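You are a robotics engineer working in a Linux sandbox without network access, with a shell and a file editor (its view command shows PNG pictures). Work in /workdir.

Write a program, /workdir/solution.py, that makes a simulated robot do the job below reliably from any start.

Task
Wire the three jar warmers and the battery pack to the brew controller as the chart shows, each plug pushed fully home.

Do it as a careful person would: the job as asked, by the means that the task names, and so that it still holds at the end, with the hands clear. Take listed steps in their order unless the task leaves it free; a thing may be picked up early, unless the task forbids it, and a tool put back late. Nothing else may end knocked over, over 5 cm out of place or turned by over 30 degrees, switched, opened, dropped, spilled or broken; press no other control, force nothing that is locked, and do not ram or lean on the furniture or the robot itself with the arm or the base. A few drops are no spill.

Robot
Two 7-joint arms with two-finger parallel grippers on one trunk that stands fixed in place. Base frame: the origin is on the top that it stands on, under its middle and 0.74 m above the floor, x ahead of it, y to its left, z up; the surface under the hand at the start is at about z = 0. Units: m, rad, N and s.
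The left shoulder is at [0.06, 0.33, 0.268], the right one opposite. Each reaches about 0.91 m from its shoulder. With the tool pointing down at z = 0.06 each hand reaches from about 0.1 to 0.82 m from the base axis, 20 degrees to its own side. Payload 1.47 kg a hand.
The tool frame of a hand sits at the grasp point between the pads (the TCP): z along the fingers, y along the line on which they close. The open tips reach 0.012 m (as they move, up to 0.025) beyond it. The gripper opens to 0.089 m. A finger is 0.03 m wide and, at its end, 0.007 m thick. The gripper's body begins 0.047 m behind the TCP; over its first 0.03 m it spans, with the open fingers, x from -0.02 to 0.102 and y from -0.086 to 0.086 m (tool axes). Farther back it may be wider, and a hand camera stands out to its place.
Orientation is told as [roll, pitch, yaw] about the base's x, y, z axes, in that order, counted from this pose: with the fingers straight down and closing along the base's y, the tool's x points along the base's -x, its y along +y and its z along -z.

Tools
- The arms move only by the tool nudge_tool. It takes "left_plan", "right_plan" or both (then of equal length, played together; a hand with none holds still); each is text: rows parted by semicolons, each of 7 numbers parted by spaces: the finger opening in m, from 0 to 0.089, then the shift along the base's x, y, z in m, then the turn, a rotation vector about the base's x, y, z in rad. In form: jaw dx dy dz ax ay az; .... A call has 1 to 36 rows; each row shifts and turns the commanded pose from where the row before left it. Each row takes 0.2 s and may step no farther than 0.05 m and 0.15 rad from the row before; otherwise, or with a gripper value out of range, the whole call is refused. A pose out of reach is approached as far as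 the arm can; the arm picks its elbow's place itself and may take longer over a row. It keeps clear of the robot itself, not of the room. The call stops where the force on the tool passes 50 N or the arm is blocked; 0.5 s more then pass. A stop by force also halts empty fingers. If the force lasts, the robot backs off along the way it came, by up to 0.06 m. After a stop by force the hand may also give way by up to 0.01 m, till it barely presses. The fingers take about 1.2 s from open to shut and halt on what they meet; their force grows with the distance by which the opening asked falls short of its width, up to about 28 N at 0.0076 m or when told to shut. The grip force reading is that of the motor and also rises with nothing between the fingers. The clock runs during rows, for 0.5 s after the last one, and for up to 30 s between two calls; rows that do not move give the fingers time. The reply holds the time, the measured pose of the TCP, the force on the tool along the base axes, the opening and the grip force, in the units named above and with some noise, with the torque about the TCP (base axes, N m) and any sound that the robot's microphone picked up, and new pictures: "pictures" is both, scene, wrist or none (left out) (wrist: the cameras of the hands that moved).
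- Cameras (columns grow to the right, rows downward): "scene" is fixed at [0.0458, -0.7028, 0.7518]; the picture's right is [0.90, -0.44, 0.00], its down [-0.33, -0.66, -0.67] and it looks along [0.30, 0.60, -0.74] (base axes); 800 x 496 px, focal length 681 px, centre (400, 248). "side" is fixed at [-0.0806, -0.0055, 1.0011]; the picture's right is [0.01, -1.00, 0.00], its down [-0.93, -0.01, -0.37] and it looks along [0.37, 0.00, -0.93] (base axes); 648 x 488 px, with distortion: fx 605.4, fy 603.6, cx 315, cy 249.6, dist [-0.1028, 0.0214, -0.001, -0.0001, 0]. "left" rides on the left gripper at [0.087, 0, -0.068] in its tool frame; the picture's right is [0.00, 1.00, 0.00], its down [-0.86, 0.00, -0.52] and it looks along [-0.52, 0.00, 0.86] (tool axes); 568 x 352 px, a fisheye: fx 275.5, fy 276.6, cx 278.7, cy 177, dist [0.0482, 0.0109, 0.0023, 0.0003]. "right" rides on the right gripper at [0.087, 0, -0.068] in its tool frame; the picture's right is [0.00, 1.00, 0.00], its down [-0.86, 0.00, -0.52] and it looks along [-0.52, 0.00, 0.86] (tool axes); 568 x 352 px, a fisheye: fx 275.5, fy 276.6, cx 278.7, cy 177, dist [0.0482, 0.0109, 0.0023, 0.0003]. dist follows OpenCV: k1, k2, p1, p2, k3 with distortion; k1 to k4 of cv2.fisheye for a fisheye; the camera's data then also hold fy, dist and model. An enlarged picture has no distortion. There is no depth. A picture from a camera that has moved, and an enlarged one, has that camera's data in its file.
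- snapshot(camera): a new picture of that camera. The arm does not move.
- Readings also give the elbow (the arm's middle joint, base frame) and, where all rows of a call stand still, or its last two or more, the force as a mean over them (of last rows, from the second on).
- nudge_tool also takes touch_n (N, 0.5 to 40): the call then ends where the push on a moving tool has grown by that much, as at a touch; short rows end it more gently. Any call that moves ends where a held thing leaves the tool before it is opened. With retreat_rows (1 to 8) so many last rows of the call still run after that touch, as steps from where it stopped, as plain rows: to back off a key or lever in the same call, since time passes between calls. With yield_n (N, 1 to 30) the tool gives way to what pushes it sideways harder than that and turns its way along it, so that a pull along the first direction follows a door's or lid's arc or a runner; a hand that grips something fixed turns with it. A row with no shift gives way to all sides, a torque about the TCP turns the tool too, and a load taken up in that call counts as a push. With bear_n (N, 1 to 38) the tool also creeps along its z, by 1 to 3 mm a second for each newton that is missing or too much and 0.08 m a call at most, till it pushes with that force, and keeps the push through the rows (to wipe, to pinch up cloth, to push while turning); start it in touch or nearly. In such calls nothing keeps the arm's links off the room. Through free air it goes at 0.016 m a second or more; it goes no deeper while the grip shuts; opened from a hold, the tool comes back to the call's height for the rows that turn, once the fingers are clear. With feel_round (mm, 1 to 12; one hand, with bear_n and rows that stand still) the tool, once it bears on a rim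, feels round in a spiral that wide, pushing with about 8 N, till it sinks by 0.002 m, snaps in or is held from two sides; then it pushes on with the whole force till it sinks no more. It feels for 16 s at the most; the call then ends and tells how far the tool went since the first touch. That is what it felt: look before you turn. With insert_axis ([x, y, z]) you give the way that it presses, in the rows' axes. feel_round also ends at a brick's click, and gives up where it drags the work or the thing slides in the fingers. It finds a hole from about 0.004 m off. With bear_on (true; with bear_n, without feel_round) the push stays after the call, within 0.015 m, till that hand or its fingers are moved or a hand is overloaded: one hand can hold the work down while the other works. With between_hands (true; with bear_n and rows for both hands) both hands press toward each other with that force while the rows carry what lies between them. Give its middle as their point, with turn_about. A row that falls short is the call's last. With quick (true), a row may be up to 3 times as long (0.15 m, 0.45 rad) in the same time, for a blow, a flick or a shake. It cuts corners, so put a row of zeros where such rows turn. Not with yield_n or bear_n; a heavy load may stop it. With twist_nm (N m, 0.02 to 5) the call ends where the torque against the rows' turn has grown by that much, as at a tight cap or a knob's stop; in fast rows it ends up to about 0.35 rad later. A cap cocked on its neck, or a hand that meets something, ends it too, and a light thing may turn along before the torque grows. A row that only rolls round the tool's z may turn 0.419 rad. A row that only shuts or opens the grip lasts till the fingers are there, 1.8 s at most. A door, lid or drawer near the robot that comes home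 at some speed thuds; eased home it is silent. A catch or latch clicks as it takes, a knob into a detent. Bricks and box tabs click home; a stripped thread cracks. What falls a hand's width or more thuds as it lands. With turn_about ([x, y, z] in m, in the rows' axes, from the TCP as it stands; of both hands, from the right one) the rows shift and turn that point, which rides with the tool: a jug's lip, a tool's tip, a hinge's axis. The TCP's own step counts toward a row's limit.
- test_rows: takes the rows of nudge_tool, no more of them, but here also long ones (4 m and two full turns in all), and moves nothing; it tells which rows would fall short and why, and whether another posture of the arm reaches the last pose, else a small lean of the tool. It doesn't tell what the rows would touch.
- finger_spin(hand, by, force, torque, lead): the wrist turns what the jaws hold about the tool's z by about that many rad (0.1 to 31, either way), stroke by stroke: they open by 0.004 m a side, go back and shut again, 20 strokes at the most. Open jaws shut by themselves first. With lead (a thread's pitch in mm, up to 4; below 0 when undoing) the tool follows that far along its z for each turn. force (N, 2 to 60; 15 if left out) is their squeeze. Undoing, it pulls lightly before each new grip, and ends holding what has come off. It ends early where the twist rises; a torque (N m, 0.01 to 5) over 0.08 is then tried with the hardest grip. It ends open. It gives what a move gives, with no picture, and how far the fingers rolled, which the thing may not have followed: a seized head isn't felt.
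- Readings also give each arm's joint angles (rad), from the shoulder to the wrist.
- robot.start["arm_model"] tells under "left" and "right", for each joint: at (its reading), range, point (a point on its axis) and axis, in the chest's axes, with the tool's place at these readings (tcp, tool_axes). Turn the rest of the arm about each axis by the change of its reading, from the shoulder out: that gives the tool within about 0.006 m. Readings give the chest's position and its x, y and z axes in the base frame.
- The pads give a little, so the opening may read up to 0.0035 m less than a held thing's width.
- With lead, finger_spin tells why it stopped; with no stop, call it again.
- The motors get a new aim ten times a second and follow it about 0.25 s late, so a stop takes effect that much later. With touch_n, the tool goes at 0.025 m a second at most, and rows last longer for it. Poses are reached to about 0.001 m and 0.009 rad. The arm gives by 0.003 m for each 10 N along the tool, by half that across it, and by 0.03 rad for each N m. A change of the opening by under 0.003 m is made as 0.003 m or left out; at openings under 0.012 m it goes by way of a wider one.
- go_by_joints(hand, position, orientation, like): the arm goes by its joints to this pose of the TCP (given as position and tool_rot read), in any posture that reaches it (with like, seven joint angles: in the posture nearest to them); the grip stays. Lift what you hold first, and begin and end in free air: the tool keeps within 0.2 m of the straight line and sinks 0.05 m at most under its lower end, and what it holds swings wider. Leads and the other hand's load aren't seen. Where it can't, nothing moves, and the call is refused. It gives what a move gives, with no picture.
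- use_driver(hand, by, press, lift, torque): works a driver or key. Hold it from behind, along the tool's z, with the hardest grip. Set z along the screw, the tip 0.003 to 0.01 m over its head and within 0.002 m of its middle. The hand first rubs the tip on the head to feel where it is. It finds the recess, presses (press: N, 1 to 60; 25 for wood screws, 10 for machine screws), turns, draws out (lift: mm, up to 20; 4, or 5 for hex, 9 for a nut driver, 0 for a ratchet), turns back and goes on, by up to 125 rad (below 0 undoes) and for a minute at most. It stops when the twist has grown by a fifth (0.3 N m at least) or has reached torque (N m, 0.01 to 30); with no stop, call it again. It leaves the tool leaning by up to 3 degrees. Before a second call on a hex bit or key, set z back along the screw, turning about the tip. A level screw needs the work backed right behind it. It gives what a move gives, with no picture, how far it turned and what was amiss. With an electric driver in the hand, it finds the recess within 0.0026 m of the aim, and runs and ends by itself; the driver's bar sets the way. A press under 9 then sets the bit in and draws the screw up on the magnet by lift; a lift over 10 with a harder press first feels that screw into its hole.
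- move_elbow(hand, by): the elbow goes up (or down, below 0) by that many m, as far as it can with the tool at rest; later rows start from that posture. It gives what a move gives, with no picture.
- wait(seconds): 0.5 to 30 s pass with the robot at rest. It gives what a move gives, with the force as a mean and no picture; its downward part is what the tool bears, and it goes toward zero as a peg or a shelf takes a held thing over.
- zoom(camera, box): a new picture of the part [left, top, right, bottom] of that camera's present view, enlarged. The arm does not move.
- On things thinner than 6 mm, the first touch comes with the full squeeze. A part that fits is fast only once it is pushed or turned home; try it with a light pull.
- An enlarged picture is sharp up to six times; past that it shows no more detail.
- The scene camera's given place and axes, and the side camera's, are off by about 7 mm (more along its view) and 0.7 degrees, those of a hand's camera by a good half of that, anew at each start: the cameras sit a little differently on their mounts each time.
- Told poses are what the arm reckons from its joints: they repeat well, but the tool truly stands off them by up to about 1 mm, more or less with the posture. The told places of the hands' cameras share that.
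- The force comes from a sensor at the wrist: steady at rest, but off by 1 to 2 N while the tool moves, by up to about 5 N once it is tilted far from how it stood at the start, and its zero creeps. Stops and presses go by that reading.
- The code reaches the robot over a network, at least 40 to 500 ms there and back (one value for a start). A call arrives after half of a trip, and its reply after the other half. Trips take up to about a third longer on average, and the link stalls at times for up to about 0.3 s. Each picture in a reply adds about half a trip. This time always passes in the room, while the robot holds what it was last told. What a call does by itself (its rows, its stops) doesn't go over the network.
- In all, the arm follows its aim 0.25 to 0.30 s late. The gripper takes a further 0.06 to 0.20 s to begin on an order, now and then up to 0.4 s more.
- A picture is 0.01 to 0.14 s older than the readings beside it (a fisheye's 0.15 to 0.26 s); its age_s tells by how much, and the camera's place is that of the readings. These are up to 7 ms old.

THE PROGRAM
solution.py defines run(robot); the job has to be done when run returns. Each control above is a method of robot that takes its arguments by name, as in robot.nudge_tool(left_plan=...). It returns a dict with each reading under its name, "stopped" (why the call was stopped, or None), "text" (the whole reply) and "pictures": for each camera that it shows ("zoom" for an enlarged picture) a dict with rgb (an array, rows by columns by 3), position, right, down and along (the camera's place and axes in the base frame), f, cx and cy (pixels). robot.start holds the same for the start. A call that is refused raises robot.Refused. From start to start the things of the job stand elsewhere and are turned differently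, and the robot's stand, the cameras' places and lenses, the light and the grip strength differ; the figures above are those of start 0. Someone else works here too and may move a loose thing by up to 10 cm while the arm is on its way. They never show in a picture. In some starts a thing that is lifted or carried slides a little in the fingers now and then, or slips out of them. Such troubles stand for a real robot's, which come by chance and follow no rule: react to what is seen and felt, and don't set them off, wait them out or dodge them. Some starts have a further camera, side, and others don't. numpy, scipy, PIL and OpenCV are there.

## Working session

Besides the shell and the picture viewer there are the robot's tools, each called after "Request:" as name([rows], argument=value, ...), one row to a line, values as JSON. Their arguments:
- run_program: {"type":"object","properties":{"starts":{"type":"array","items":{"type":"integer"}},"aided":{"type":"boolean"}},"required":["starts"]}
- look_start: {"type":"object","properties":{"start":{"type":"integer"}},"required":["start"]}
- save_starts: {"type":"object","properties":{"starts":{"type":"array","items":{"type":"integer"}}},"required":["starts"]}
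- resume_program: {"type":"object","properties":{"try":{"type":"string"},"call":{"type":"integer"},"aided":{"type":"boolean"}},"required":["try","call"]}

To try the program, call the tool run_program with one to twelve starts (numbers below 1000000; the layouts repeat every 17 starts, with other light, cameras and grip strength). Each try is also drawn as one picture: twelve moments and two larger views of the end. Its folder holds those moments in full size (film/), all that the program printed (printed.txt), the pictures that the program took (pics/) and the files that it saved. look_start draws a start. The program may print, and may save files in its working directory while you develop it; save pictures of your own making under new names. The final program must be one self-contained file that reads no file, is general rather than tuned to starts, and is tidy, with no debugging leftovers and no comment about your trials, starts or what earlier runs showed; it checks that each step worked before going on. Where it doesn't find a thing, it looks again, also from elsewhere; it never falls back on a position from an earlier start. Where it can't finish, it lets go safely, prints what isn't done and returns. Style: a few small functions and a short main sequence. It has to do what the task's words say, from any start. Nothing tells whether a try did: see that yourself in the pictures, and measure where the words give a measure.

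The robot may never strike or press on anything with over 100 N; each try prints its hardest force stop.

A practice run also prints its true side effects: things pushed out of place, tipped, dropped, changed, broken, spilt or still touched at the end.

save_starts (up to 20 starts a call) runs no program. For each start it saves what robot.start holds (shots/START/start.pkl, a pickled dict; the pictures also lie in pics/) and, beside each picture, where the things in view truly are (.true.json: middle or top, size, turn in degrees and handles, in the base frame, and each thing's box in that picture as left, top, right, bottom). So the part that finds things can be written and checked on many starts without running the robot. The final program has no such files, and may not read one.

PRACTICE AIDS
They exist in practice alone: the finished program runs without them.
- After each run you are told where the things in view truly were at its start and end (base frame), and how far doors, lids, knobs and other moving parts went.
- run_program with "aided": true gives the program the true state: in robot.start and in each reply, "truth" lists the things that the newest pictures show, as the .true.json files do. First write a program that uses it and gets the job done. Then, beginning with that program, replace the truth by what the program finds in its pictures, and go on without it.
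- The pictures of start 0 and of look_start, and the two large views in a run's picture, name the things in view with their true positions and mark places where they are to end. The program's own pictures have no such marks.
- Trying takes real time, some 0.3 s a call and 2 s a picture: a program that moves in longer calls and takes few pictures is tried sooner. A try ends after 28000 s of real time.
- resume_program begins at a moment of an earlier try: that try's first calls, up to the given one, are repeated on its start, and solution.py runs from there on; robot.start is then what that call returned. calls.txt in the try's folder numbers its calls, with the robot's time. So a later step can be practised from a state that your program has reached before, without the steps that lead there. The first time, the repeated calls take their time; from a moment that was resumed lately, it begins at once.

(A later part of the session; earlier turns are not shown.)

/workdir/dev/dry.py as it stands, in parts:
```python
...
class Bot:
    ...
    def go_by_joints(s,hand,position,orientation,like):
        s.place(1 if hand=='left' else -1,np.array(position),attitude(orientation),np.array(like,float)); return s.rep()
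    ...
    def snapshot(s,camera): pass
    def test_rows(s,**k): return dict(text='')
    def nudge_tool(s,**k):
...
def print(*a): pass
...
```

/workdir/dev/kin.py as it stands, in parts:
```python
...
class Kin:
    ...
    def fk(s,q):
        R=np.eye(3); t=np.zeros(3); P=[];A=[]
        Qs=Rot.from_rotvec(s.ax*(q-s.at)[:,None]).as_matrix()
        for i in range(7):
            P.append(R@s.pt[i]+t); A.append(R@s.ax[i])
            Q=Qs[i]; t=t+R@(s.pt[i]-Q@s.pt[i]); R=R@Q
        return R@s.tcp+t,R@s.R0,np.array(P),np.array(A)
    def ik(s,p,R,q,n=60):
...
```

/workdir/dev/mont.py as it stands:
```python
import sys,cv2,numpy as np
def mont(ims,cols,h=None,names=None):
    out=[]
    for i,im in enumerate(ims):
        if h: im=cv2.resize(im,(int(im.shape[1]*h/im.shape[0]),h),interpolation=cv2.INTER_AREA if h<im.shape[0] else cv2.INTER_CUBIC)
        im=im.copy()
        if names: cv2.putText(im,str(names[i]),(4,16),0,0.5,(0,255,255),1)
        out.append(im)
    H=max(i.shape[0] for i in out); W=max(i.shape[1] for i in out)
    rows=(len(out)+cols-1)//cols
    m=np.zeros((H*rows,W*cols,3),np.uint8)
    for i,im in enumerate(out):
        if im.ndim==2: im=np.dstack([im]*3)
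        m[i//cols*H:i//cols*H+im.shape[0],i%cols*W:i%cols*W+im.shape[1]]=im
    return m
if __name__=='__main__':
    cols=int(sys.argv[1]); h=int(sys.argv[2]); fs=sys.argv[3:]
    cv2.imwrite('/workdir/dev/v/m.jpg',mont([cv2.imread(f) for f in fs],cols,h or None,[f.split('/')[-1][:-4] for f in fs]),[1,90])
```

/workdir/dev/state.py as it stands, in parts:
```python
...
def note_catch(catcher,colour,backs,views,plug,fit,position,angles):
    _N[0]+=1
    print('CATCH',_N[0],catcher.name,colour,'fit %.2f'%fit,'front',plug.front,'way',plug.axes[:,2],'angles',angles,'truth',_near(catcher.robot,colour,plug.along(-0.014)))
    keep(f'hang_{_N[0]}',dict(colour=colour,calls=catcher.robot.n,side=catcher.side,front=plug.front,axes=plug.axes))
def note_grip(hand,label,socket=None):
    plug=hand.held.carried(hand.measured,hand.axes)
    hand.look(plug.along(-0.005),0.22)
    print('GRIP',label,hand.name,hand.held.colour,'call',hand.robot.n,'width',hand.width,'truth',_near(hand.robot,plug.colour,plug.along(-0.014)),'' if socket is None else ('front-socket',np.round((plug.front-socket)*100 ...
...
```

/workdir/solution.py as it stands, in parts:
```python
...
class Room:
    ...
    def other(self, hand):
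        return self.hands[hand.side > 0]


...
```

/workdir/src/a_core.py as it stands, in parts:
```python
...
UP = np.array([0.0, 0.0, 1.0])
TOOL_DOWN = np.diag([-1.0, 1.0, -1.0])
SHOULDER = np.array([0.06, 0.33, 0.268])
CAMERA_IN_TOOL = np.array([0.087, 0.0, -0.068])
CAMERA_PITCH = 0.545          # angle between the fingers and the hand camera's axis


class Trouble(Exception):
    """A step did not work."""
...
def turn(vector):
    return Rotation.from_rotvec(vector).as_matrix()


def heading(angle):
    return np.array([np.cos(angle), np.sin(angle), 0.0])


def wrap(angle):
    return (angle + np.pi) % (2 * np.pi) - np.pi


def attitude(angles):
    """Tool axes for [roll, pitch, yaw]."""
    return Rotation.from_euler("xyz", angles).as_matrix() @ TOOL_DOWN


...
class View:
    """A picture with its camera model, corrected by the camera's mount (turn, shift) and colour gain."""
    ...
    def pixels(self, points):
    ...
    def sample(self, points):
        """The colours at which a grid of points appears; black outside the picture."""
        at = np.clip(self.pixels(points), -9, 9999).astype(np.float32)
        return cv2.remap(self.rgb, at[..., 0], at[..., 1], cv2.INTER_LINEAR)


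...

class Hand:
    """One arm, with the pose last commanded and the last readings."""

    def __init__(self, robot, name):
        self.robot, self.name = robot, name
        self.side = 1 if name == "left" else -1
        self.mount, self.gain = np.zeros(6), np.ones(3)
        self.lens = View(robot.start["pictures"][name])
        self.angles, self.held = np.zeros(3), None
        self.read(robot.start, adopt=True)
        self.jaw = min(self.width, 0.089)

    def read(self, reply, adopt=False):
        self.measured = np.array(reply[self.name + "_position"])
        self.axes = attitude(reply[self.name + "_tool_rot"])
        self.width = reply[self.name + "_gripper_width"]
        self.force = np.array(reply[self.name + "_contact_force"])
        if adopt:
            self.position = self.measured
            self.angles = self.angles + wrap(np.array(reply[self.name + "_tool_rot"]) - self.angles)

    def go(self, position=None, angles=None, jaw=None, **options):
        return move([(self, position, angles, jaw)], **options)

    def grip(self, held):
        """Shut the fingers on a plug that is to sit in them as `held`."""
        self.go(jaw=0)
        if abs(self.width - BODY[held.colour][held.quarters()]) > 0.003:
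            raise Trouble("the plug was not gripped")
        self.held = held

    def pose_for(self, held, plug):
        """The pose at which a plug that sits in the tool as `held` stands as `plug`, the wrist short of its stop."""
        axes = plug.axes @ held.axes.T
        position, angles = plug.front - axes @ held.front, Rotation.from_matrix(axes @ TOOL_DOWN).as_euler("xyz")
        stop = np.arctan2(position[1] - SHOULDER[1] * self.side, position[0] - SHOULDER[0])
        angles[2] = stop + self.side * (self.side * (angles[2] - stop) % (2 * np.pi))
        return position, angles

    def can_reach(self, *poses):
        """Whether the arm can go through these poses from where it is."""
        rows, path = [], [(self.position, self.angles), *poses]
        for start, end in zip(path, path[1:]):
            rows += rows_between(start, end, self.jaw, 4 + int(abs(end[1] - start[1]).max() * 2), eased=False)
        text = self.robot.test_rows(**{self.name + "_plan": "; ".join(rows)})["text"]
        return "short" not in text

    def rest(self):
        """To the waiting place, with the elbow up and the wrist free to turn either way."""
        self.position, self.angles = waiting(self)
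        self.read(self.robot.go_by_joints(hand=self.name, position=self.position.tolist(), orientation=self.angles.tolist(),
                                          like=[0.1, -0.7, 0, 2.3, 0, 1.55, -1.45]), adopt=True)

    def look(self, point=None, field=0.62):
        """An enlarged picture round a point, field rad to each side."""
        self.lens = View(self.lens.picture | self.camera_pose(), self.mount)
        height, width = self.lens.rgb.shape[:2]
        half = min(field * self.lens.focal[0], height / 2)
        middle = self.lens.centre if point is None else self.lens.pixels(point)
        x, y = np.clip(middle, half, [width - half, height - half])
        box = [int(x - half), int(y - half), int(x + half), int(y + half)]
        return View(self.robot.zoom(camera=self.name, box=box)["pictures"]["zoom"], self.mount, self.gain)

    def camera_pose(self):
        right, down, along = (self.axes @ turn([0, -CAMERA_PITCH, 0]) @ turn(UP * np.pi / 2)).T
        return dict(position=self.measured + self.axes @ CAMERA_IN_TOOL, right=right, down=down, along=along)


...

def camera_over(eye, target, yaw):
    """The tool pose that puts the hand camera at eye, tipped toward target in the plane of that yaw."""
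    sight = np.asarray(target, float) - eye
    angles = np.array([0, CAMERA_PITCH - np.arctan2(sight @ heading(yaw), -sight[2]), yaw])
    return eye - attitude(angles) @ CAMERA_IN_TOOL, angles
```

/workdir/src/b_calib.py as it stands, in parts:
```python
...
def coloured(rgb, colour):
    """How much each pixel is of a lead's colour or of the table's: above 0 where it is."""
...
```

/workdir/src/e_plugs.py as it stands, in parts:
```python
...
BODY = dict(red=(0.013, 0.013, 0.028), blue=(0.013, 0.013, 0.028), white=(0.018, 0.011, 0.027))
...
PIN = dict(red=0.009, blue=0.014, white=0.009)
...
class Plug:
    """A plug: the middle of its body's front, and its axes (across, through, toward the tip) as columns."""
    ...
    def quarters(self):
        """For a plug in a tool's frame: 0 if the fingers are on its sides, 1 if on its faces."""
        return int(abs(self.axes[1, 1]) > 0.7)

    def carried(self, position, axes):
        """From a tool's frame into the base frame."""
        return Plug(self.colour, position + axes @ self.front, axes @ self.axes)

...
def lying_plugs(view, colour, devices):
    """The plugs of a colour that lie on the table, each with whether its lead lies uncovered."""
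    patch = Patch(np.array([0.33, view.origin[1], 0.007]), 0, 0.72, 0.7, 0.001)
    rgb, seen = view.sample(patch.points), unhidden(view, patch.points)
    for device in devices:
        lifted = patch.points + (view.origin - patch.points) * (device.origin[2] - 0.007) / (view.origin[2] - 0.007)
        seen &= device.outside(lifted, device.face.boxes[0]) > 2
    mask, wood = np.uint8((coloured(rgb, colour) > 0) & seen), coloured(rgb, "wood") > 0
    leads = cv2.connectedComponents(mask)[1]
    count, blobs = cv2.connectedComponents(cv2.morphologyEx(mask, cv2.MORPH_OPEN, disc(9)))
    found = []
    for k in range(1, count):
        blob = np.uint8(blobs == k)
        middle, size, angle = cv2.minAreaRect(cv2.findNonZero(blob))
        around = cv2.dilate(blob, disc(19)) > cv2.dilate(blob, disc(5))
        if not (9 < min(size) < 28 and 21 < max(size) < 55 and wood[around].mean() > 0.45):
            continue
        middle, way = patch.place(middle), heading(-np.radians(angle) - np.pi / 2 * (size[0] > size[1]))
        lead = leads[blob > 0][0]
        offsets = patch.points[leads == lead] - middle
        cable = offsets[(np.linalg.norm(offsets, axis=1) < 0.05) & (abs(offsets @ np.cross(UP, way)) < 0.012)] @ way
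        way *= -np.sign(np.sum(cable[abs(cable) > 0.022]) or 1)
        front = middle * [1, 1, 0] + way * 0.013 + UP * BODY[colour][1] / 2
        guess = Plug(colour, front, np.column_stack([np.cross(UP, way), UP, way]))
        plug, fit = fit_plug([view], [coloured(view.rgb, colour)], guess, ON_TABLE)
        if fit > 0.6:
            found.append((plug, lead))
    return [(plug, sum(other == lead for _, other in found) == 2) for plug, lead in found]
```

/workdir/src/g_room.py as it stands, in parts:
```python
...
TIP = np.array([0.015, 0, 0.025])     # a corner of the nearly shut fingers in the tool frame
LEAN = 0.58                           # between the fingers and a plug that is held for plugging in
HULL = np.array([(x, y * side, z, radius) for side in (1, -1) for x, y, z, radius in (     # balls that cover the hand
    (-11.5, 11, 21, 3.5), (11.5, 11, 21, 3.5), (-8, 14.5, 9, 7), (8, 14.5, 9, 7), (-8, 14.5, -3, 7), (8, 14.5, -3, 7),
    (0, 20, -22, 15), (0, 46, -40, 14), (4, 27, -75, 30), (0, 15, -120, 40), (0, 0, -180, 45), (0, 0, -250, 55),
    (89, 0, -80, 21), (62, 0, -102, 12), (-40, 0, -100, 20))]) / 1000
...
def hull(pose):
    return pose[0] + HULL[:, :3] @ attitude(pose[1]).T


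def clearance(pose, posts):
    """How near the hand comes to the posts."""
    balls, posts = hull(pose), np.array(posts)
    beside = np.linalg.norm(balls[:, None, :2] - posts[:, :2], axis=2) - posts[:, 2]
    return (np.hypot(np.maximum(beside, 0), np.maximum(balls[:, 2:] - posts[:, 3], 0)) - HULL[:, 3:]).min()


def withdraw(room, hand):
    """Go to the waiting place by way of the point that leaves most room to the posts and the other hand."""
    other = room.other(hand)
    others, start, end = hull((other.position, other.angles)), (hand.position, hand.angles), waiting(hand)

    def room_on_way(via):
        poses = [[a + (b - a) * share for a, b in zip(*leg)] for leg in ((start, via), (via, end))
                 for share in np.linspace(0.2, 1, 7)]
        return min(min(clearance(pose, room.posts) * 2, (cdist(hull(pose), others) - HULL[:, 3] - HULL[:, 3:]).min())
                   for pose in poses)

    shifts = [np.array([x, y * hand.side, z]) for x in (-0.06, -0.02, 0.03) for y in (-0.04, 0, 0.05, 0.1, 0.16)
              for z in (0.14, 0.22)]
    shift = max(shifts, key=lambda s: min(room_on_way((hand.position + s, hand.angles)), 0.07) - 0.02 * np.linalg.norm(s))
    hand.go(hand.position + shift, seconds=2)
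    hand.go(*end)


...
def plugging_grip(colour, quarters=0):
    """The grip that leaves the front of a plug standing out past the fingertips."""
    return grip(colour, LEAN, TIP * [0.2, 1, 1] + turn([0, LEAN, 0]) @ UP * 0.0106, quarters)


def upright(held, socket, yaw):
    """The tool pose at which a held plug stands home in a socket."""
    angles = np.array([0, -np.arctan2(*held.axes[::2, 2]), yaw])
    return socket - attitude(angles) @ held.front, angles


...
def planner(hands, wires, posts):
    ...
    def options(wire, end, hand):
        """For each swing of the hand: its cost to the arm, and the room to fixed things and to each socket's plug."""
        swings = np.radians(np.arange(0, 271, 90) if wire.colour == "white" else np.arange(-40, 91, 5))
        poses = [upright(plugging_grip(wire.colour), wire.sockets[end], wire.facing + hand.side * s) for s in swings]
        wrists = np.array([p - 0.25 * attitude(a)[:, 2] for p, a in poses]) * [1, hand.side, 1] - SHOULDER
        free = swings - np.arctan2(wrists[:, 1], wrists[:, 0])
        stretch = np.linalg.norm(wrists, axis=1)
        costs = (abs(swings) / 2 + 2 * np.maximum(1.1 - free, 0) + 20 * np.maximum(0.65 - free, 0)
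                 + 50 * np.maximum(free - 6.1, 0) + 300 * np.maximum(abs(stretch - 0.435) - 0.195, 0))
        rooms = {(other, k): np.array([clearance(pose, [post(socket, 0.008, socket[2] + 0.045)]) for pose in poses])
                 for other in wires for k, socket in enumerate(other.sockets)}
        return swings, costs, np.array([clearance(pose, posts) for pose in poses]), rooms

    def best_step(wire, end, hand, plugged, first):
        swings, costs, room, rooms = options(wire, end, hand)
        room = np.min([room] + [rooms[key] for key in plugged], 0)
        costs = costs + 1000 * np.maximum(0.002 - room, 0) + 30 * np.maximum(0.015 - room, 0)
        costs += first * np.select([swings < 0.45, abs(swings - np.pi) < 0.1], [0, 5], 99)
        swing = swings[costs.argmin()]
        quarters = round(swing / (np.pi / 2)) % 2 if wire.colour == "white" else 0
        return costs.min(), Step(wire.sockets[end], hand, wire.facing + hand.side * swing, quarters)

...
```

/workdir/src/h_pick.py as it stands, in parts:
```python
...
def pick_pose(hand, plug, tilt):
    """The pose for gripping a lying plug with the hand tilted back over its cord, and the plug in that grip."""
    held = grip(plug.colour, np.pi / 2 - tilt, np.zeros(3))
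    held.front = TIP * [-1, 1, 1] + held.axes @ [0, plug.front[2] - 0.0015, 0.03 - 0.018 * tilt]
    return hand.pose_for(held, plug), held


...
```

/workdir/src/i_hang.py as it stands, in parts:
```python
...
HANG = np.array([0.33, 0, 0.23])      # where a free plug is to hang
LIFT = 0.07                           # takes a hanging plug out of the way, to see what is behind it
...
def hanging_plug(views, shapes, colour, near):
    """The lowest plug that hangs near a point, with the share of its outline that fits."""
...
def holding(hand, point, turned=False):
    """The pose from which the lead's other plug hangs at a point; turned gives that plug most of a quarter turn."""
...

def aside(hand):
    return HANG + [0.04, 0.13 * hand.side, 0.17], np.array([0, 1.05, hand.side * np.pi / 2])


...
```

```bash
cd /workdir && cat > dev/t11.py <<'E'
import re,glob,sys
sys.path.insert(0,'/workdir/dev')
from off import *
for f in sorted(glob.glob('/workdir/runs/'+sys.argv[1]+'/log.txt')):
    for l in open(f):
        if "'touch_n': 8" in l or 'short' in l:
            m=re.search(r'([LR]) p(\[.*?\]) r(\[.*?\]).*q(\[.*?\])',l)
            if not m: print(f.split('/')[-2],l[:260].rstrip()); continue
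            p,a,q=map(eval,m.groups()[1:]); s=1 if m[1]=='L' else -1
            if s<0: continue
            w=(p-.25*attitude(a)[:,2])*[1,s,1]
            print(f.split('/')[-2],m[1],np.round(p[:2],3),np.round(a[1:],2),'stretch %.3f'%np.linalg.norm(w-SHOULDER),q,'SHORT' if 'short' in l else '')
E
python dev/t11.py '01[1-8]*'
```

```text
011_start0 L [0.303 0.145] [0.5  1.52] stretch 0.258 [0.72, -0.09, -0.2, 2.87, 1.3, 0.44, -2.33] 
011_start0 L [0.369 0.194] [0.51 1.61] stretch 0.306 [0.56, 0.03, -0.31, 2.73, 1.16, 0.54, -2.35] 
012_start0 L [0.369 0.193] [0.5 1.6] stretch 0.305 [0.57, 0.02, -0.31, 2.73, 1.16, 0.53, -2.34] 
012_start0 L [0.322 0.06 ] [-0.12  1.2 ] stretch 0.565 [0.55, -0.57, 0.4, 2.33, -0.09, 1.21, -2.06] SHORT
012_start0     raise Trouble(f"a hand fell short of its goal ({reply['stopped']})")
012_start0 <run_path>.Trouble: a hand fell short of its goal (stopped in row 1 (left hand): the arm was blocked (arm near the other arm); the commanded pose is now the measured one)
013_start0 L [0.369 0.194] [0.5 1.6] stretch 0.305 [0.57, 0.02, -0.31, 2.73, 1.16, 0.54, -2.35] 
013_start0     raise Trouble(f"a hand fell short of its goal ({reply['stopped']})")
013_start0 <run_path>.Trouble: a hand fell short of its goal (None)
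015_start0 L [0.369 0.194] [0.5 1.6] stretch 0.306 [0.57, 0.02, -0.31, 2.73, 1.16, 0.54, -2.35] 
015_start0 L [0.302 0.147] [0.49 1.52] stretch 0.256 [0.74, -0.1, -0.22, 2.87, 1.29, 0.43, -2.32] 
017_start0 L [0.302 0.148] [0.45 1.55] stretch 0.255 [0.7, -0.11, -0.14, 2.88, 1.26, 0.39, -2.22] 
017_start23 L [0.321 0.253] [0.46 1.67] stretch 0.251 [0.65, -0.21, -0.58, 2.95, 0.91, 0.43, -2.23] 
017_start23 L [0.368 0.224] [0.45 1.58] stretch 0.306 [0.55, -0.01, -0.37, 2.75, 1.01, 0.53, -2.31] 
018_start0 L [0.303 0.147] [0.44 1.56] stretch 0.257 [0.69, -0.11, -0.13, 2.88, 1.24, 0.38, -2.19] 
018_start0 L [0.439 0.191] [0.45 1.59] stretch 0.379 [0.45, 0.19, -0.23, 2.5, 1.0, 0.58, -2.22] 
018_start0 L [0.369 0.193] [0.45 1.61] stretch 0.306 [0.55, 0.01, -0.26, 2.74, 1.1, 0.48, -2.25] 
018_start0 L [0.286 0.046] [-0.56  1.27] stretch 0.545 [-0.76, -0.81, 1.33, 1.76, 0.26, 1.88, -1.4] SHORT
018_start0 L [0.286 0.046] [-0.56  1.27] stretch 0.545 [-0.76, -0.81, 1.33, 1.76, 0.26, 1.87, -1.4] SHORT
018_start0 TROUBLE a hand fell short of its goal (None)
018_start23 L [0.32  0.253] [0.45 1.66] stretch 0.251 [0.67, -0.21, -0.58, 2.96, 0.9, 0.41, -2.23] 
018_start23 L [0.369 0.226] [0.45 1.58] stretch 0.310 [0.54, 0.0, -0.38, 2.74, 0.99, 0.54, -2.3] 
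018_start23 L [0.44  0.224] [0.45 1.58] stretch 0.380 [0.45, 0.19, -0.32, 2.5, 0.97, 0.63, -2.28] 
018_start23   [453] test_rows: left hand would fall short: row 7, 8 (row 7: joint 2, 4 at its end (1 is at the shoulder); short by 0.009 m and 0.0 rad; another posture of the arm reaches the last pose)
018_start23 L [0.218 0.176] [0.26 1.56] stretch 0.183 [1.39, -1.06, -1.54, 3.13, -1.45, 0.8, -0.27] 
018_start23 TROUBLE a hand fell short of its goal (None)
018_start36 L [0.293 0.104] [0.45 2.05] stretch 0.226 [1.93, -0.87, -1.75, 2.86, -1.92, 0.48, 0.79] 
018_start36 L [0.485 0.152] [0.46 1.55] stretch 0.434 [0.41, 0.32, -0.14, 2.31, 0.94, 0.61, -2.12] 
018_start36 TROUBLE a hand fell short of its goal (stopped in row 1 (right hand): the held thing left the tool; the commanded pose is now the measured one)
018_start38 L [0.236 0.149] [0.44 1.45] stretch 0.207 [0.21, -0.67, 0.45, 3.09, 1.07, 0.78, -1.93] SHORT
018_start38 TROUBLE a hand fell short of its goal (None)
```

```bash
cd /workdir/dev && cat > t12.py <<'E'
from off import *
from kin import Kin
K=Kin('left'); rng=np.random.default_rng(0)
class H: side=1
H.pose_for=Hand.pose_for
for name,k,yaw,tilt in (('9',(.09,.07),161,.45),('4',(.12,.03),170,.45),('5',(.17,.16),153,.05),('4b',(.24,.14),173,.45)):
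    way=heading(np.radians(yaw)+np.pi/2); pl=Plug('red',np.array([*k,0.0065])+way*0.014,np.column_stack([np.cross(UP,way),UP,way]))
    (p,a),_=pick_pose(H(),pl,tilt); S={}
    for i in range(250):
        q,ok=K.ik(p,attitude(a),rng.uniform(K.lim[:,0],K.lim[:,1])*0.9,40)
        if ok:
            P=K.fk(q)[2]
            if P[3][2]>0.3 and q[1]<0.5 and abs(q[2])<2: S[round(q[6]*2),q[4]>0]=(q,P)
    print(name,p,a)
    for key in sorted(S): q,P=S[key]; print('   ',q.round(2),'elbow',P[3].round(2),'W',P[4].round(2))
E
python t12.py
```

```text
9 [0.0917 0.075  0.0305] [0.     0.45   1.2392]
    [ 1.79 -0.24 -0.22  3.    2.03  0.1  -2.35] elbow [0.08 0.35 0.56] W [0.06 0.15 0.28]
    [ 2.85 -1.   -1.4   3.09  1.27 -0.78 -1.93] elbow [0.31 0.35 0.43] W [0.05 0.18 0.26]
    [ 0.43 -1.04  1.44  3.14  1.96  1.05 -1.73] elbow [-0.19  0.39  0.42] W [0.05 0.19 0.26]
    [ 1.14 -0.02 -0.36  3.16 -1.12 -0.44  0.  ] elbow [0.09 0.3  0.56] W [0.15 0.24 0.22]
    [-0.68 -1.33  1.76  3.   -1.13 -1.66  0.68] elbow [-0.13  0.11  0.33] W [0.19 0.21 0.23]
    [-0.73  0.42  1.47  2.93 -2.27 -0.    1.06] elbow [0.19 0.37 0.53] W [0.2  0.19 0.24]
    [-0.63  0.36  1.54  2.84 -2.69 -0.06  1.66] elbow [0.18 0.35 0.54] W [0.2  0.15 0.26]
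    [-0.6   0.34  1.6   2.82 -2.87 -0.07  1.91] elbow [0.17 0.34 0.54] W [0.19 0.13 0.26]
    [-0.6   0.32  1.76  2.8   3.05 -0.07  2.44] elbow [0.16 0.33 0.55] W [0.16 0.11 0.28]
    [ 2.47 -0.3  -1.12  2.85  2.63 -0.05  3.05] elbow [0.14 0.33 0.55] W [0.11 0.11 0.29]
4 [0.1209 0.0352 0.0305] [0.     0.45   1.3963]
    [ 1.65 -0.09 -0.16  2.85  2.1   0.11 -2.33] elbow [0.07 0.3  0.56] W [0.08 0.1  0.28]
    [ 0.51 -0.2   1.02  2.9   1.96  0.27 -2.1 ] elbow [0.01 0.31 0.56] W [0.07 0.12 0.27]
    [ 0.16 -1.02  1.53  2.99  1.96  1.02 -1.69] elbow [-0.19  0.32  0.42] W [0.06 0.15 0.26]
    [ 2.71 -0.42 -1.36  3.1   0.66 -0.36 -1.13] elbow [0.18 0.33 0.54] W [0.08 0.18 0.24]
    [ 2.57 -0.15 -1.58  3.11 -0.49 -0.34 -0.29] elbow [0.13 0.31 0.56] W [0.13 0.21 0.22]
    [-0.56  0.3   1.76  3.13  0.14 -0.32 -0.74] elbow [0.15 0.33 0.55] W [0.1  0.2  0.23]
    [ 0.2   0.05  0.71  3.07 -0.86 -0.4   0.02] elbow [0.11 0.29 0.56] W [0.15 0.21 0.22]
    [-1.05 -0.18  1.94  3.01 -1.12 -0.55  0.31] elbow [0.07 0.24 0.55] W [0.17 0.2  0.22]
    [-0.48  0.39  1.34  2.79 -2.3   0.02  1.34] elbow [0.19 0.34 0.53] W [0.22 0.14 0.25]
    [ 2.81 -0.31 -1.8   2.7  -2.73 -0.05  1.94] elbow [0.17 0.31 0.54] W [0.21 0.1  0.26]
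    [-0.29  0.27  1.41  2.68 -3.05 -0.06  2.38] elbow [0.16 0.3  0.55] W [0.18 0.08 0.28]
    [-0.28  0.26  1.47  2.68  3.05 -0.06  2.62] elbow [0.15 0.3  0.55] W [0.17 0.08 0.28]
    [-0.31  0.22  1.61  2.7   2.74 -0.05  3.05] elbow [0.14 0.3  0.55] W [0.13 0.07 0.29]
5 [0.1706 0.1612 0.0272] [0.     0.05   1.0996]
    [ 0.13 -0.97  1.3   3.1   1.32  1.   -1.89] elbow [-0.18  0.31  0.44] W [0.1  0.18 0.27]
    [ 0.45 -0.59  0.86  3.15  0.95  0.6  -1.67] elbow [-0.08  0.35  0.53] W [0.11 0.2  0.27]
    [ 1.49 -0.62 -0.94  3.15 -0.9   0.57 -0.57] elbow [0.09 0.48 0.52] W [0.17 0.25 0.27]
    [-0.85 -0.62  1.46  2.86 -1.99 -0.74  0.66] elbow [-0.01  0.17  0.51] W [0.25 0.2  0.27]
    [ 2.29  0.31 -1.62  2.78 -2.34 -0.5   1.03] elbow [0.04 0.23 0.55] W [0.25 0.18 0.27]
    [-0.91 -0.18  1.64  2.74 -2.57 -0.44  1.31] elbow [0.07 0.25 0.56] W [0.25 0.16 0.27]
    [ 0.78  0.04  0.11  2.69 -3.03 -0.39  1.9 ] elbow [0.1  0.28 0.56] W [0.23 0.12 0.27]
    [-0.14  0.09  1.11  2.69  3.05 -0.39  2.15] elbow [0.11 0.29 0.56] W [0.21 0.11 0.28]
    [-0.38  0.17  1.44  2.71  2.81 -0.4   2.46] elbow [0.13 0.3  0.56] W [0.19 0.1  0.28]
    [ 2.69 -0.3  -1.52  2.75  2.51 -0.45  2.84] elbow [0.16 0.32 0.55] W [0.16 0.1  0.28]
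4b [0.2406 0.1452 0.0305] [0.     0.45   1.4486]
    [ 2.14 -0.93 -1.43  2.85  1.83 -0.55 -2.99] elbow [0.23 0.5  0.45] W [0.23 0.19 0.29]
    [ 0.1  -0.31  0.64  3.02  1.43  0.55 -2.28] elbow [0.01 0.3  0.56] W [0.19 0.21 0.27]
    [-0.61 -1.38  1.5   3.04  1.84  1.66 -2.22] elbow [-0.14  0.12  0.33] W [0.19 0.22 0.27]
    [-1.66  0.49  1.92  3.15 -0.12  0.09 -1.29] elbow [0.1  0.46 0.54] W [0.18 0.28 0.24]
    [ 1.46 -0.45 -0.96  3.13  0.51  0.11 -1.68] elbow [0.09 0.43 0.55] W [0.18 0.25 0.26]
    [ 1.49 -0.5  -1.31  3.15 -0.32  0.1  -1.17] elbow [0.1  0.46 0.53] W [0.19 0.29 0.24]
    [ 1.56 -0.98 -1.74  3.02 -1.42  0.54 -0.45] elbow [0.11 0.58 0.42] W [0.23 0.32 0.22]
    [ 1.12  0.29 -1.02  2.86 -1.72 -0.71  0.19] elbow [0.15 0.25 0.54] W [0.28 0.32 0.22]
    [-0.27  0.18  0.35  2.81 -1.99 -0.43  0.4 ] elbow [0.16 0.34 0.55] W [0.29 0.31 0.22]
    [-0.84  0.35  1.03  2.69 -2.58 -0.28  1.06] elbow [0.18 0.39 0.53] W [0.32 0.28 0.24]
    [ 2.23 -0.44 -1.89  2.65 -3.05 -0.26  1.67] elbow [0.19 0.41 0.53] W [0.33 0.24 0.26]
    [-0.93  0.47  1.34  2.65  3.05 -0.26  1.89] elbow [0.19 0.41 0.52] W [0.32 0.22 0.26]
    [ 2.17 -0.55 -1.63  2.68  2.65 -0.28  2.4 ] elbow [0.19 0.43 0.52] W [0.3  0.2  0.28]
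    [ 2.13 -0.73 -1.45  2.79  2.09 -0.38  3.05] elbow [0.2  0.46 0.49] W [0.25 0.18 0.29]
```

```bash
cd /workdir/dev && python - <<'E'
import cv2,glob
from mont import mont
fs=[f'/workdir/shots/{s}/pics/000_side.png' for s in range(17)]
import os
fs=[f for f in fs if os.path.exists(f)][:6]
cv2.imwrite('v/m.jpg',mont([cv2.imread(f) for f in fs],3,380,[f.split('/')[3] for f in fs]),[1,88])
E
```

```text
(no output)
```

View /workdir/dev/v/m.jpg

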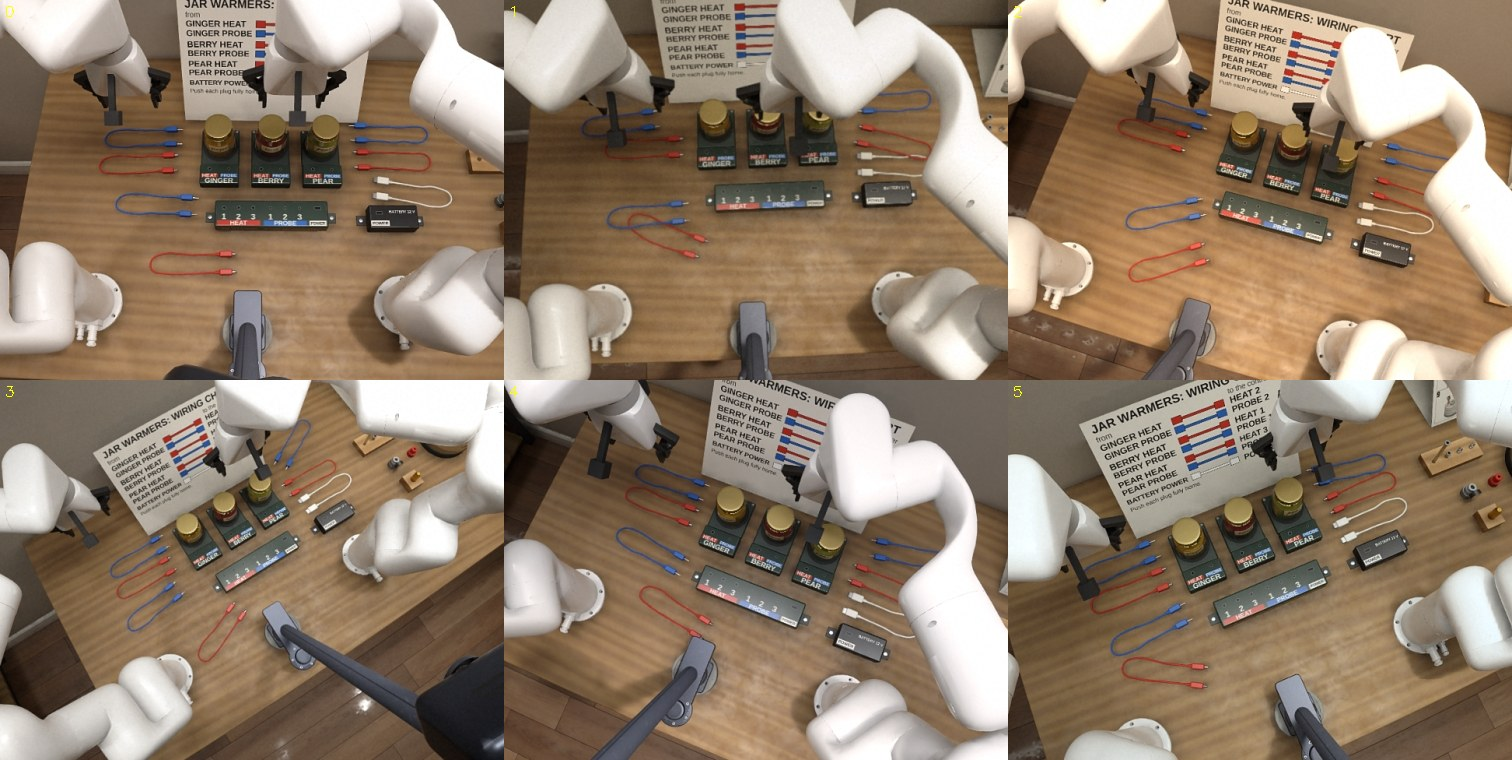

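```bash
cd /workdir && cp -r src old/src_ctx5 && python - <<'E'
import re
p='src/a_core.py'; s=open(p).read()
a=s.index('class Hand:'); b=s.index('def camera_over')
new='''class Hand:
    """One arm, with its last readings and the plug that it holds (in the tool frame)."""

    def __init__(self, robot, name):
        self.robot, self.name = robot, name
        self.side = 1 if name == "left" else -1
        self.mount, self.gain = np.zeros(6), np.ones(3)
        self.lens = View(robot.start["pictures"][name])
        self.angles, self.held, self.other = np.zeros(3), None, None
        self.read(robot.start)
        self.jaw = min(self.width, OPEN)

    def read(self, reply):
        self.position = np.array(reply[self.name + "_position"])
        self.angles = self.angles + wrap(np.array(reply[self.name + "_tool_rot"]) - self.angles)
        self.width = reply[self.name + "_gripper_width"]
        self.force = np.array(reply[self.name + "_contact_force"])

    def go(self, position=None, angles=None, jaw=None, **options):
        return move([(self, position, angles, jaw)], **options)

    def fits(self, held):
        return abs(self.width - BODY[held.colour][held.quarters()]) < 0.003

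    def grip(self, held):
        """Shut the fingers on a plug that is to sit in them as `held`."""
        self.go(jaw=0)
        if not self.fits(held):
            raise Trouble(f"the {self.name} hand missed a {held.colour} plug")
        self.held = held

    def release(self, gap):
        self.held = None
        self.go(jaw=min(self.width + gap, OPEN))

    def can_reach(self, *poses):
        """Whether the arm can go through these poses from where it is."""
        rows, path = [], [(self.position, self.angles), *poses]
        for start, end in zip(path, path[1:]):
            rows += rows_between(start, end, self.jaw, 4 + int(abs(end[1] - start[1]).max() * 2), eased=False)
        return "short" not in self.robot.test_rows(**{self.name + "_plan": "; ".join(rows)})["text"]

    def unfold(self, position, angles, like):
        """Go to a pose by the joints, in the posture nearest to `like`."""
        reply = self.robot.go_by_joints(hand=self.name, position=position.tolist(), orientation=angles.tolist(), like=like)
        self.angles = angles
        self.read(reply)

    def rest(self):
        """To the waiting place, with the elbow up and the wrist free to turn either way."""
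        self.unfold(*waiting(self), [0.1, -0.7, 0, 2.3, 0, 1.55, -1.45])

    def look(self, point=None, field=0.62):
        """An enlarged picture round a point, field rad to each side."""
        axes = attitude(self.angles)
        right, down, along = (axes @ turn([0, -CAMERA_PITCH, 0]) @ turn(UP * np.pi / 2)).T
        lens = View(self.lens.picture | dict(position=self.position + axes @ CAMERA_IN_TOOL, right=right, down=down,
                                             along=along), self.mount)
        height, width = lens.rgb.shape[:2]
        half = min(field * lens.focal[0], height / 2)
        x, y = np.clip(lens.centre if point is None else lens.pixels(point), half, [width - half, height - half])
        box = [int(x - half), int(y - half), int(x + half), int(y + half)]
        return View(self.robot.zoom(camera=self.name, box=box)["pictures"]["zoom"], self.mount, self.gain)


def waiting(hand):
    return np.array([0.33, 0.3 * hand.side, 0.36]), UP * hand.side * np.pi / 2


def pose_for(held, plug):
    """The tool pose at which a plug that sits in the tool as `held` stands as `plug`."""
    axes = plug.axes @ held.axes.T
    return plug.front - axes @ held.front, Rotation.from_matrix(axes @ TOOL_DOWN).as_euler("xyz")


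def wrist(hand, pose):
    """Where the wrist is for a pose, from the shoulder, mirrored to the left side."""
    return (pose[0] - 0.25 * attitude(pose[1])[:, 2]) * [1, hand.side, 1] - SHOULDER


def rows_between(start, end, jaw, count, eased=True):
    """Rows from one pose to another, easing in and out so that a hanging plug stays still."""
    share = np.linspace(0, 1, count + 1)
    if eased and count > 3:
        share = share - np.sin(2 * np.pi * share) / (2 * np.pi)
    places, angles = (a + np.outer(share, b - a) for a, b in zip(start, end))
    turns = Rotation.from_euler("xyz", angles)
    rows = np.hstack([np.diff(places, axis=0), (turns[1:] * turns[:-1].inv()).as_rotvec()])
    return [" ".join(f"{v:.5f}" for v in (jaw, *row)) for row in rows]


def move(goals, seconds=0.0, **options):
    """Take hands together to their goals (hand, position, angles, jaw); None keeps a value."""
    goals = [(hand, hand.position if p is None else np.array(p, float),
              hand.angles if a is None else np.array(a, float), hand.jaw if j is None else j)
             for hand, p, a, j in goals]
    hands = goals[0][0], goals[0][0].other
    need = max(max(np.linalg.norm(p - hand.position) / 0.024, np.linalg.norm(a - hand.angles) / 0.065)
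               for hand, p, a, _ in goals)
    count = int(np.ceil(max(need, seconds / 0.2, 1)))
    plans = {hand.name + "_plan": rows_between((hand.position, hand.angles), (p, a), j, count, eased=not options)
             for hand, p, a, j in goals}
    for first in range(0, count, 36):
        reply = hands[0].robot.nudge_tool(
            **{key: "; ".join(rows[first:first + 36]) for key, rows in plans.items()}, **options)
        if reply["stopped"]:
            break
    for hand, _, a, j in goals:
        hand.angles, hand.jaw = (hand.angles + a) / 2, j
    for hand in hands:
        hand.read(reply)
    for hand in hands:
        if hand.held and not hand.fits(hand.held):
            hand.held = None
            raise Trouble(f"a plug slipped out of the {hand.name} hand")
    for hand, p, a, _ in goals:
        if not options and max(np.linalg.norm(hand.position - p), 0.1 * abs(hand.angles - a).max()) > 0.01:
            raise Trouble(f"the {hand.name} hand fell short of its goal ({reply['stopped']})")
    return reply


'''
s=s[:a]+new+s[b:]
s=s.replace("CAMERA_PITCH = 0.545          # angle between the fingers and the hand camera's axis\n","CAMERA_PITCH = 0.545          # angle between the fingers and the hand camera's axis\nOPEN = 0.089\n")
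open(p,'w').write(s)

p='src/f_survey.py'; s=open(p).read(); s=s.replace('0.089)','OPEN)'); open(p,'w').write(s)

p='src/e_plugs.py'; s=open(p).read()
s=s.replace('''        way *= -np.sign(np.sum(cable[abs(cable) > 0.022]) or 1)
''','''        cable = cable[abs(cable) > 0.022]
        way *= -np.sign(cable.sum() or 1)
''').replace("        if fit > 0.6:\n","        if fit > 0.6 and len(cable) > 10:\n")
open(p,'w').write(s)

p='src/g_room.py'; s=open(p).read()
s=s.replace("LEAN = 0.58 ","LEAN = 0.73 ").replace("TIP * [0.2, 1, 1]","TIP * [0.33, 1, 1]")
a=s.index('def withdraw'); b=s.index('def grip(')
s=s[:a]+'''def withdraw(room, hand):
    """Go to the waiting place by way of the point that leaves most room to the posts and the other hand."""
    others, start, end = hull((hand.other.position, hand.other.angles)), (hand.position, hand.angles), waiting(hand)

    def merit(via):
        poses = [[a + (b - a) * share for a, b in zip(*leg)] for leg in ((start, via), (via, end))
                 for share in np.linspace(0.2, 1, 7)]
        gaps = [min(clearance(pose, room.posts) * 2, (cdist(hull(pose), others) - HULL[:, 3] - HULL[:, 3:]).min())
                for pose in poses]
        return min(*gaps, 0.07) - 0.02 * np.linalg.norm(via[0] - start[0]) - max(np.linalg.norm(wrist(hand, via)) - 0.62, 0)

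    hand.go(*max(((hand.position + [x, y * hand.side, max(z - hand.position[2], 0)], hand.angles)
                  for x in (-0.06, -0.02, 0.03) for y in (-0.04, 0, 0.05, 0.1, 0.16) for z in (0.26, 0.34)), key=merit), seconds=2)
    hand.go(*end)


'''+s[b:]
s=s.replace("wrists = np.array([p - 0.25 * attitude(a)[:, 2] for p, a in poses]) * [1, hand.side, 1] - SHOULDER","wrists = np.array([wrist(hand, pose) for pose in poses])")
s=s.replace("costs += first * np.select([swings < 0.45, abs(swings - np.pi) < 0.1], [0, 5], 99)","costs += 99 * (first & (0.45 < swings) & (swings < 4.5))")
open(p,'w').write(s)
E
cat > src/h_pick.py <<'E'


# ---------------------------------------------------------------- picking a lead up

def pick_pose(hand, plug, tilt):
    """The pose for gripping a lying plug with the hand tilted back over its cord, and the plug in that grip."""
    held = grip(plug.colour, np.pi / 2 - tilt, np.zeros(3))
    held.front = TIP * UP + held.axes @ [0, plug.front[2] - 0.0015 - TIP[0] * abs(np.sin(tilt)), 0.015 * (1 - tilt)]
    position, angles = pose_for(held, plug)
    stop = np.arctan2(*wrist(hand, (position, angles))[1::-1])
    angles[2] = hand.side * (stop + (hand.side * angles[2] - stop) % (2 * np.pi))
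    return (position, angles), held


def finger_room(view, plug):
    """The share of bare table where the fingers come down beside a lying plug."""
    half = BODY[plug.colour][0] / 2
    across, back = np.meshgrid(np.outer([1, -1], np.linspace(0.005, 0.018, 12) + half), np.linspace(-0.036, 0, 24))
    points = plug.front + across[..., None] * plug.axes[:, 0] + back[..., None] * plug.axes[:, 2]
    return np.mean(coloured(view.sample(points), "wood") > 0)


def pick_options(room, hand, colour):
    """The ways for a hand to take a lead that it sees: (merit, hand, plug, tilt). Ways tried before count less."""
    view, options = hand.look(), []
    for plug, uncovered in lying_plugs(view, colour, room.devices):
        for tilt in (0.45, 0.26, 0.05, -0.15, -0.35):
            pose, _ = pick_pose(hand, plug, tilt)
            gap, stretch = clearance(pose, room.posts), np.linalg.norm(wrist(hand, pose))
            tried = sum(1 + (tilt == other) for front, other in room.tried if np.linalg.norm(front - plug.front) < 0.015)
            if gap > 0.002:
                merit = uncovered + 3 * finger_room(view, plug) + min(gap, 0.03) * 30 + tilt - 0.7 * tried
                options.append((merit - 25 * max(0.27 - stretch, 0) - abs(stretch - 0.4), hand, plug, tilt))
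    return options


def find_lead(room, colour):
    """The best way to take a lead of a colour: (hand, plug, tilt). The table is searched from several places."""
    for x, y, z in ((0.31, 0.28, 0.45), (0.2, 0.2, 0.4), (0.45, 0.3, 0.4)):
        eyes = [np.array([x, room.middle + y * hand.side, z]) for hand in room.hands]
        move([(hand, *camera_over(eye, eye * [1, 1, 0], hand.side * np.pi / 2), OPEN) for hand, eye in zip(room.hands, eyes)])
        options = [option for hand in room.hands for option in pick_options(room, hand, colour)]
        for _, hand, plug, tilt in sorted(options, key=lambda option: -option[0]):
            position, angles = pick_pose(hand, plug, tilt)[0]
            if hand.can_reach((position + UP * 0.2, angles), (position, angles)):
                return hand, plug, tilt
    raise Trouble(f"no {colour} lead was found within reach")


def pick(room, colour):
    """Take a lead by one plug, after a close look, and lift it clear of the table."""
    hand, plug, tilt = find_lead(room, colour)
    room.tried.append((plug.front, tilt))
    hand.other.go(*waiting(hand.other))
    middle = plug.along(-0.03)
    hand.go(*camera_over(middle * [1, 1, 0] + UP * 0.28, middle, pick_pose(hand, plug, tilt)[0][1][2]))
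    again = [p for p, _ in lying_plugs(hand.look(), colour, room.devices) if np.linalg.norm(p.front - plug.front) < 0.008]
    if not again:
        raise Trouble("the lead has moved")
    (position, angles), held = pick_pose(hand, again[0], tilt)
    print('PICK', hand.name, colour, position, angles, np.linalg.norm(wrist(hand, (position, angles))), clearance((position, angles), room.posts))
    hand.go(position + UP * 0.07, angles, BODY[colour][0] + 0.013)
    hand.go(position + UP * 0.016, angles, seconds=1)
    if hand.go(position, angles, seconds=1, touch_n=8)["stopped"]:
        raise Trouble("the fingers met something on the way down")
    hand.grip(held)
    hand.go(hand.position + UP * 0.08, seconds=1.5)
    hand.go(np.array([max(hand.position[0], 0.2), hand.position[1], 0.5]), seconds=4.2)
    return hand


def lay_down(room, hand):
    """Lay the lead that hangs from a hand on the table at that hand's side."""
    spot, angles = room.devices[0].spot(20 - 270 * hand.side, 150) * [1, 1, 0], np.array([0, 0.45, hand.side * np.pi / 2])
    hand.go(spot + [0, 0.11 * hand.side, 0.42], angles, seconds=4.2)
    hand.go(spot + [0, 0.11 * hand.side, 0.25], seconds=2)
    hand.go(spot + UP * 0.06, seconds=3)
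    hand.go(spot + UP * 0.035, seconds=1, touch_n=6)
    hand.release(0.015)
    withdraw(room, hand)
E
python - <<'E'
p='/workdir/src/i_hang.py'; s=open(p).read()
a=s.index('def aside')
s=s[:a]+'''def sight_plug(catcher, holder, turned):
    """The plug that hangs below the holder, from two places; what is behind it is seen first."""
    near = HANG + UP * 0.014
    poses = [camera_over(near - heading(yaw) * 0.18 + UP * 0.125, near, yaw)
             for yaw in (-0.6 * catcher.side, 0.2 * catcher.side)]
    holder.go(*holding(holder, HANG + UP * LIFT, turned), seconds=4.2)
    backs, views = [], []
    for pose in poses:
        catcher.go(*pose, OPEN)
        backs.append(catcher.look(near, 0.42))
    holder.go(*holding(holder, HANG, turned), seconds=2)
    holder.go(seconds=5)
    for pose in poses[::-1]:
        catcher.go(*pose)
        views.append(catcher.look(near, 0.42))
    plug, fit = hanging_plug(views, list(map(changed, views, backs[::-1])), holder.held.colour, near)
    note_catch(catcher, plug, fit)
    if fit < 0.5:
        raise Trouble("the hanging plug was not seen clearly")
    return plug


def catch(catcher, quarters, retry):
    """Grip the plug that hangs from the other hand, on its sides (quarters 0) or faces (1), ready for plugging in."""
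    holder, colour = catcher.other, catcher.other.held.colour
    plug = sight_plug(catcher, holder, (colour == "white" and quarters == holder.held.quarters()) != retry)
    grips = [plugging_grip(colour, q) for q in range(4) if colour != "white" or q % 2 == quarters]
    held = min(grips, key=lambda option: abs(pose_for(option, plug)[1][2] - 0.35 * catcher.side))
    position, angles = pose_for(held, plug)
    print('ANGLES', angles)
    if abs(angles[2] - 0.4 * catcher.side) > 1:
        raise Trouble("the hanging plug is turned away")
    catcher.go(position - heading(angles[2]) * 0.04, angles, 0.045)
    catcher.go(position, angles, seconds=1.2)
    catcher.grip(held)
    note_grip(catcher, 'caught')


def on_circle(hand, rise, yaw):
    """The pose in which a hand holds its end of the taut cord on an upright circle: rise 0 at its foot, pi at its top."""
    stages = [0, np.pi / 2, np.pi]
    angles = np.array([0, np.interp(rise, stages, [-LEAN, 0.2, 1.05]), np.interp(rise, stages, [yaw, yaw, hand.side * np.pi / 2])])
    end = HANG + UP * 0.205 + 0.108 * np.array([0, hand.side * np.sin(rise), -np.cos(rise)])
    return end - hand.held.carried(np.zeros(3), attitude(angles)).along(-0.077), angles


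def change_places(rising, yaw):
    """With a plug in each hand, bring the lower hand on top; the other comes down to a yaw."""
    sinking, old_yaw = rising.other, rising.angles[2] * (abs(rising.angles[2]) > 2)
    for rise in np.linspace(0, np.pi, 5):
        move([(rising, *on_circle(rising, rise, old_yaw), None), (sinking, *on_circle(sinking, np.pi - rise, yaw), None)])
        if 1 < rise < 2: rising.robot.snapshot(camera='scene')


def let_hang(hand):
    """Let go of a plug that all but hangs from the other hand."""
    hand.release(0.037)
    hand.go(hand.position - heading(hand.angles[2]) * 0.06 + UP * 0.01, seconds=1.5)
'''
open(p,'w').write(s)
E
cat > src/j_plug.py <<'E'


# ---------------------------------------------------------------- plugging in

def push(hand, zero, snapped):
    """Push down in short steps, giving way to side loads, until the plug has snapped in and bears firmly."""
    aim = hand.position
    for _ in range(12):
        load = hand.force - zero
        if load[2] > (16 if snapped else 42):
            break
        shift = load * [0.00027, 0.00027, 0] - UP * 0.0025
        aim = aim + shift
        reply = hand.go(hand.position + shift, seconds=0.4)
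        snapped |= "snap" in reply["text"]
        print('  pushed', hand.position, hand.force - zero, snapped)
        if reply["stopped"]:
            return snapped
    hand.go(2 * hand.position - aim, touch_n=40)
    return snapped


def press_home(hand, step):
    """Feel the held plug into its socket and push it home; the search widens with each miss."""
    position, angles = upright(hand.held, step.socket, step.yaw)
    pin = PIN[hand.held.colour]
    note_grip(hand, 'hover', step.socket)
    for attempt, reach in enumerate((4, 8, 12)):
        hand.go(position + UP * (pin + 0.008), angles, seconds=1, touch_n=30)
        zero = hand.force
        reply = hand.go(position - UP * 0.003, angles, seconds=(pin + 0.011) / 0.006, touch_n=7)
        print('  touched', hand.position - position, hand.force - zero)
        if attempt or hand.position[2] - position[2] > pin - 0.0015:
            reply = hand.go(seconds=1, bear_n=15, feel_round=reach, insert_axis=[0, 0, -1])
            print('  felt', hand.position - position, hand.force - zero, reply["stopped"])
        if reply["stopped"] and push(hand, zero, "snap" in reply["text"]):
            print('  HOME', hand.position - position, hand.force - zero)
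            note_grip(hand, 'pressed', step.socket)
            return
        hand.go(hand.position + UP * (pin + 0.005), seconds=1, touch_n=30)
    raise Trouble("a plug would not go home")


def leave(room, hand):
    """Let go of a plug among the devices and take the hand away."""
    hand.release(0.006)
    hand.go(hand.position - heading(hand.angles[2]) * 0.015 + UP * 0.05, seconds=1.2)
    withdraw(room, hand)


def over_socket(step, height):
    position, angles = upright(step.hand.held, step.socket, step.yaw)
    return position + UP * height, angles


def carry_first(step):
    """Bring one end over its socket while the other hand keeps the cord above it."""
    holder, swing = step.hand.other, min(abs(step.yaw), 0.5)
    above = step.socket + [0.05, (0.04 + 0.02 * swing) * holder.side, -0.075 - 0.015 * swing]
    for height in (0.18, 0.025):
        move([(step.hand, *over_socket(step, height), None), (holder, *holding(holder, above + UP * height), None)], seconds=3)


def carry_second(step):
    step.hand.go(*over_socket(step, 0.11), seconds=4)
    step.hand.go(*over_socket(step, 0.025), seconds=2)


def unplug(room, step, held, pose):
    """Take a plug out again, in the grip in which it went in, and lift its lead."""
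    hand = step.hand
    hand.go(pose[0] + UP * 0.2, pose[1], BODY[held.colour][held.quarters()] + 0.01)
    hand.go(pose[0] - heading(step.yaw) * 0.015 + UP * 0.05, seconds=2)
    hand.go(*pose, seconds=2, touch_n=10)
    hand.grip(held)
    hand.go(pose[0] + UP * 0.03, seconds=2)
    hand.go(pose[0] + UP * 0.4, seconds=4.2)


def ready(step):
    """Whether a step's hand holds its plug in the grip for plugging in."""
    return step.hand.held and step.hand.held.axes[2, 2] > 0.6


def get_ready(steps, retry):
    """Do the next thing toward having a plug in each hand, fit for plugging in, the first one below."""
    first = steps[0]
    lower, upper = sorted(steps, key=lambda step: step.hand.position[2] if step.hand.held else 0)
    if not lower.hand.held:
        catch(lower.hand, lower.quarters, retry)
    elif not ready(lower):
        let_hang(lower.hand)
    elif not ready(upper) or upper is first or abs(lower.hand.angles[2] - first.yaw) > 2:
        change_places(lower.hand, first.yaw * bool(upper is first and ready(upper) and abs(first.yaw) > 1))
    else:
        return True


def connect(room, steps):
    """Plug in both ends of the lead that a hand holds, going back a stage after each setback."""
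    first, second = steps
    seated, setbacks = None, 0
    while setbacks < 6 and (seated or first.hand.held or second.hand.held):
        try:
            if seated and second.hand.held:
                carry_second(second)
                return seat(room, second)
            elif seated:
                unplug(room, first, *seated)
                seated = None
            elif get_ready(steps, setbacks % 2 == 1):
                carry_first(first)
                seated = seat(room, first)
        except Trouble as trouble:
            print('TROUBLE', trouble, room.hands[0].robot.n)
            setbacks += 1
            get_clear(room)
    raise Trouble("a lead could not be plugged in")
E
```

```text
(no output)
```

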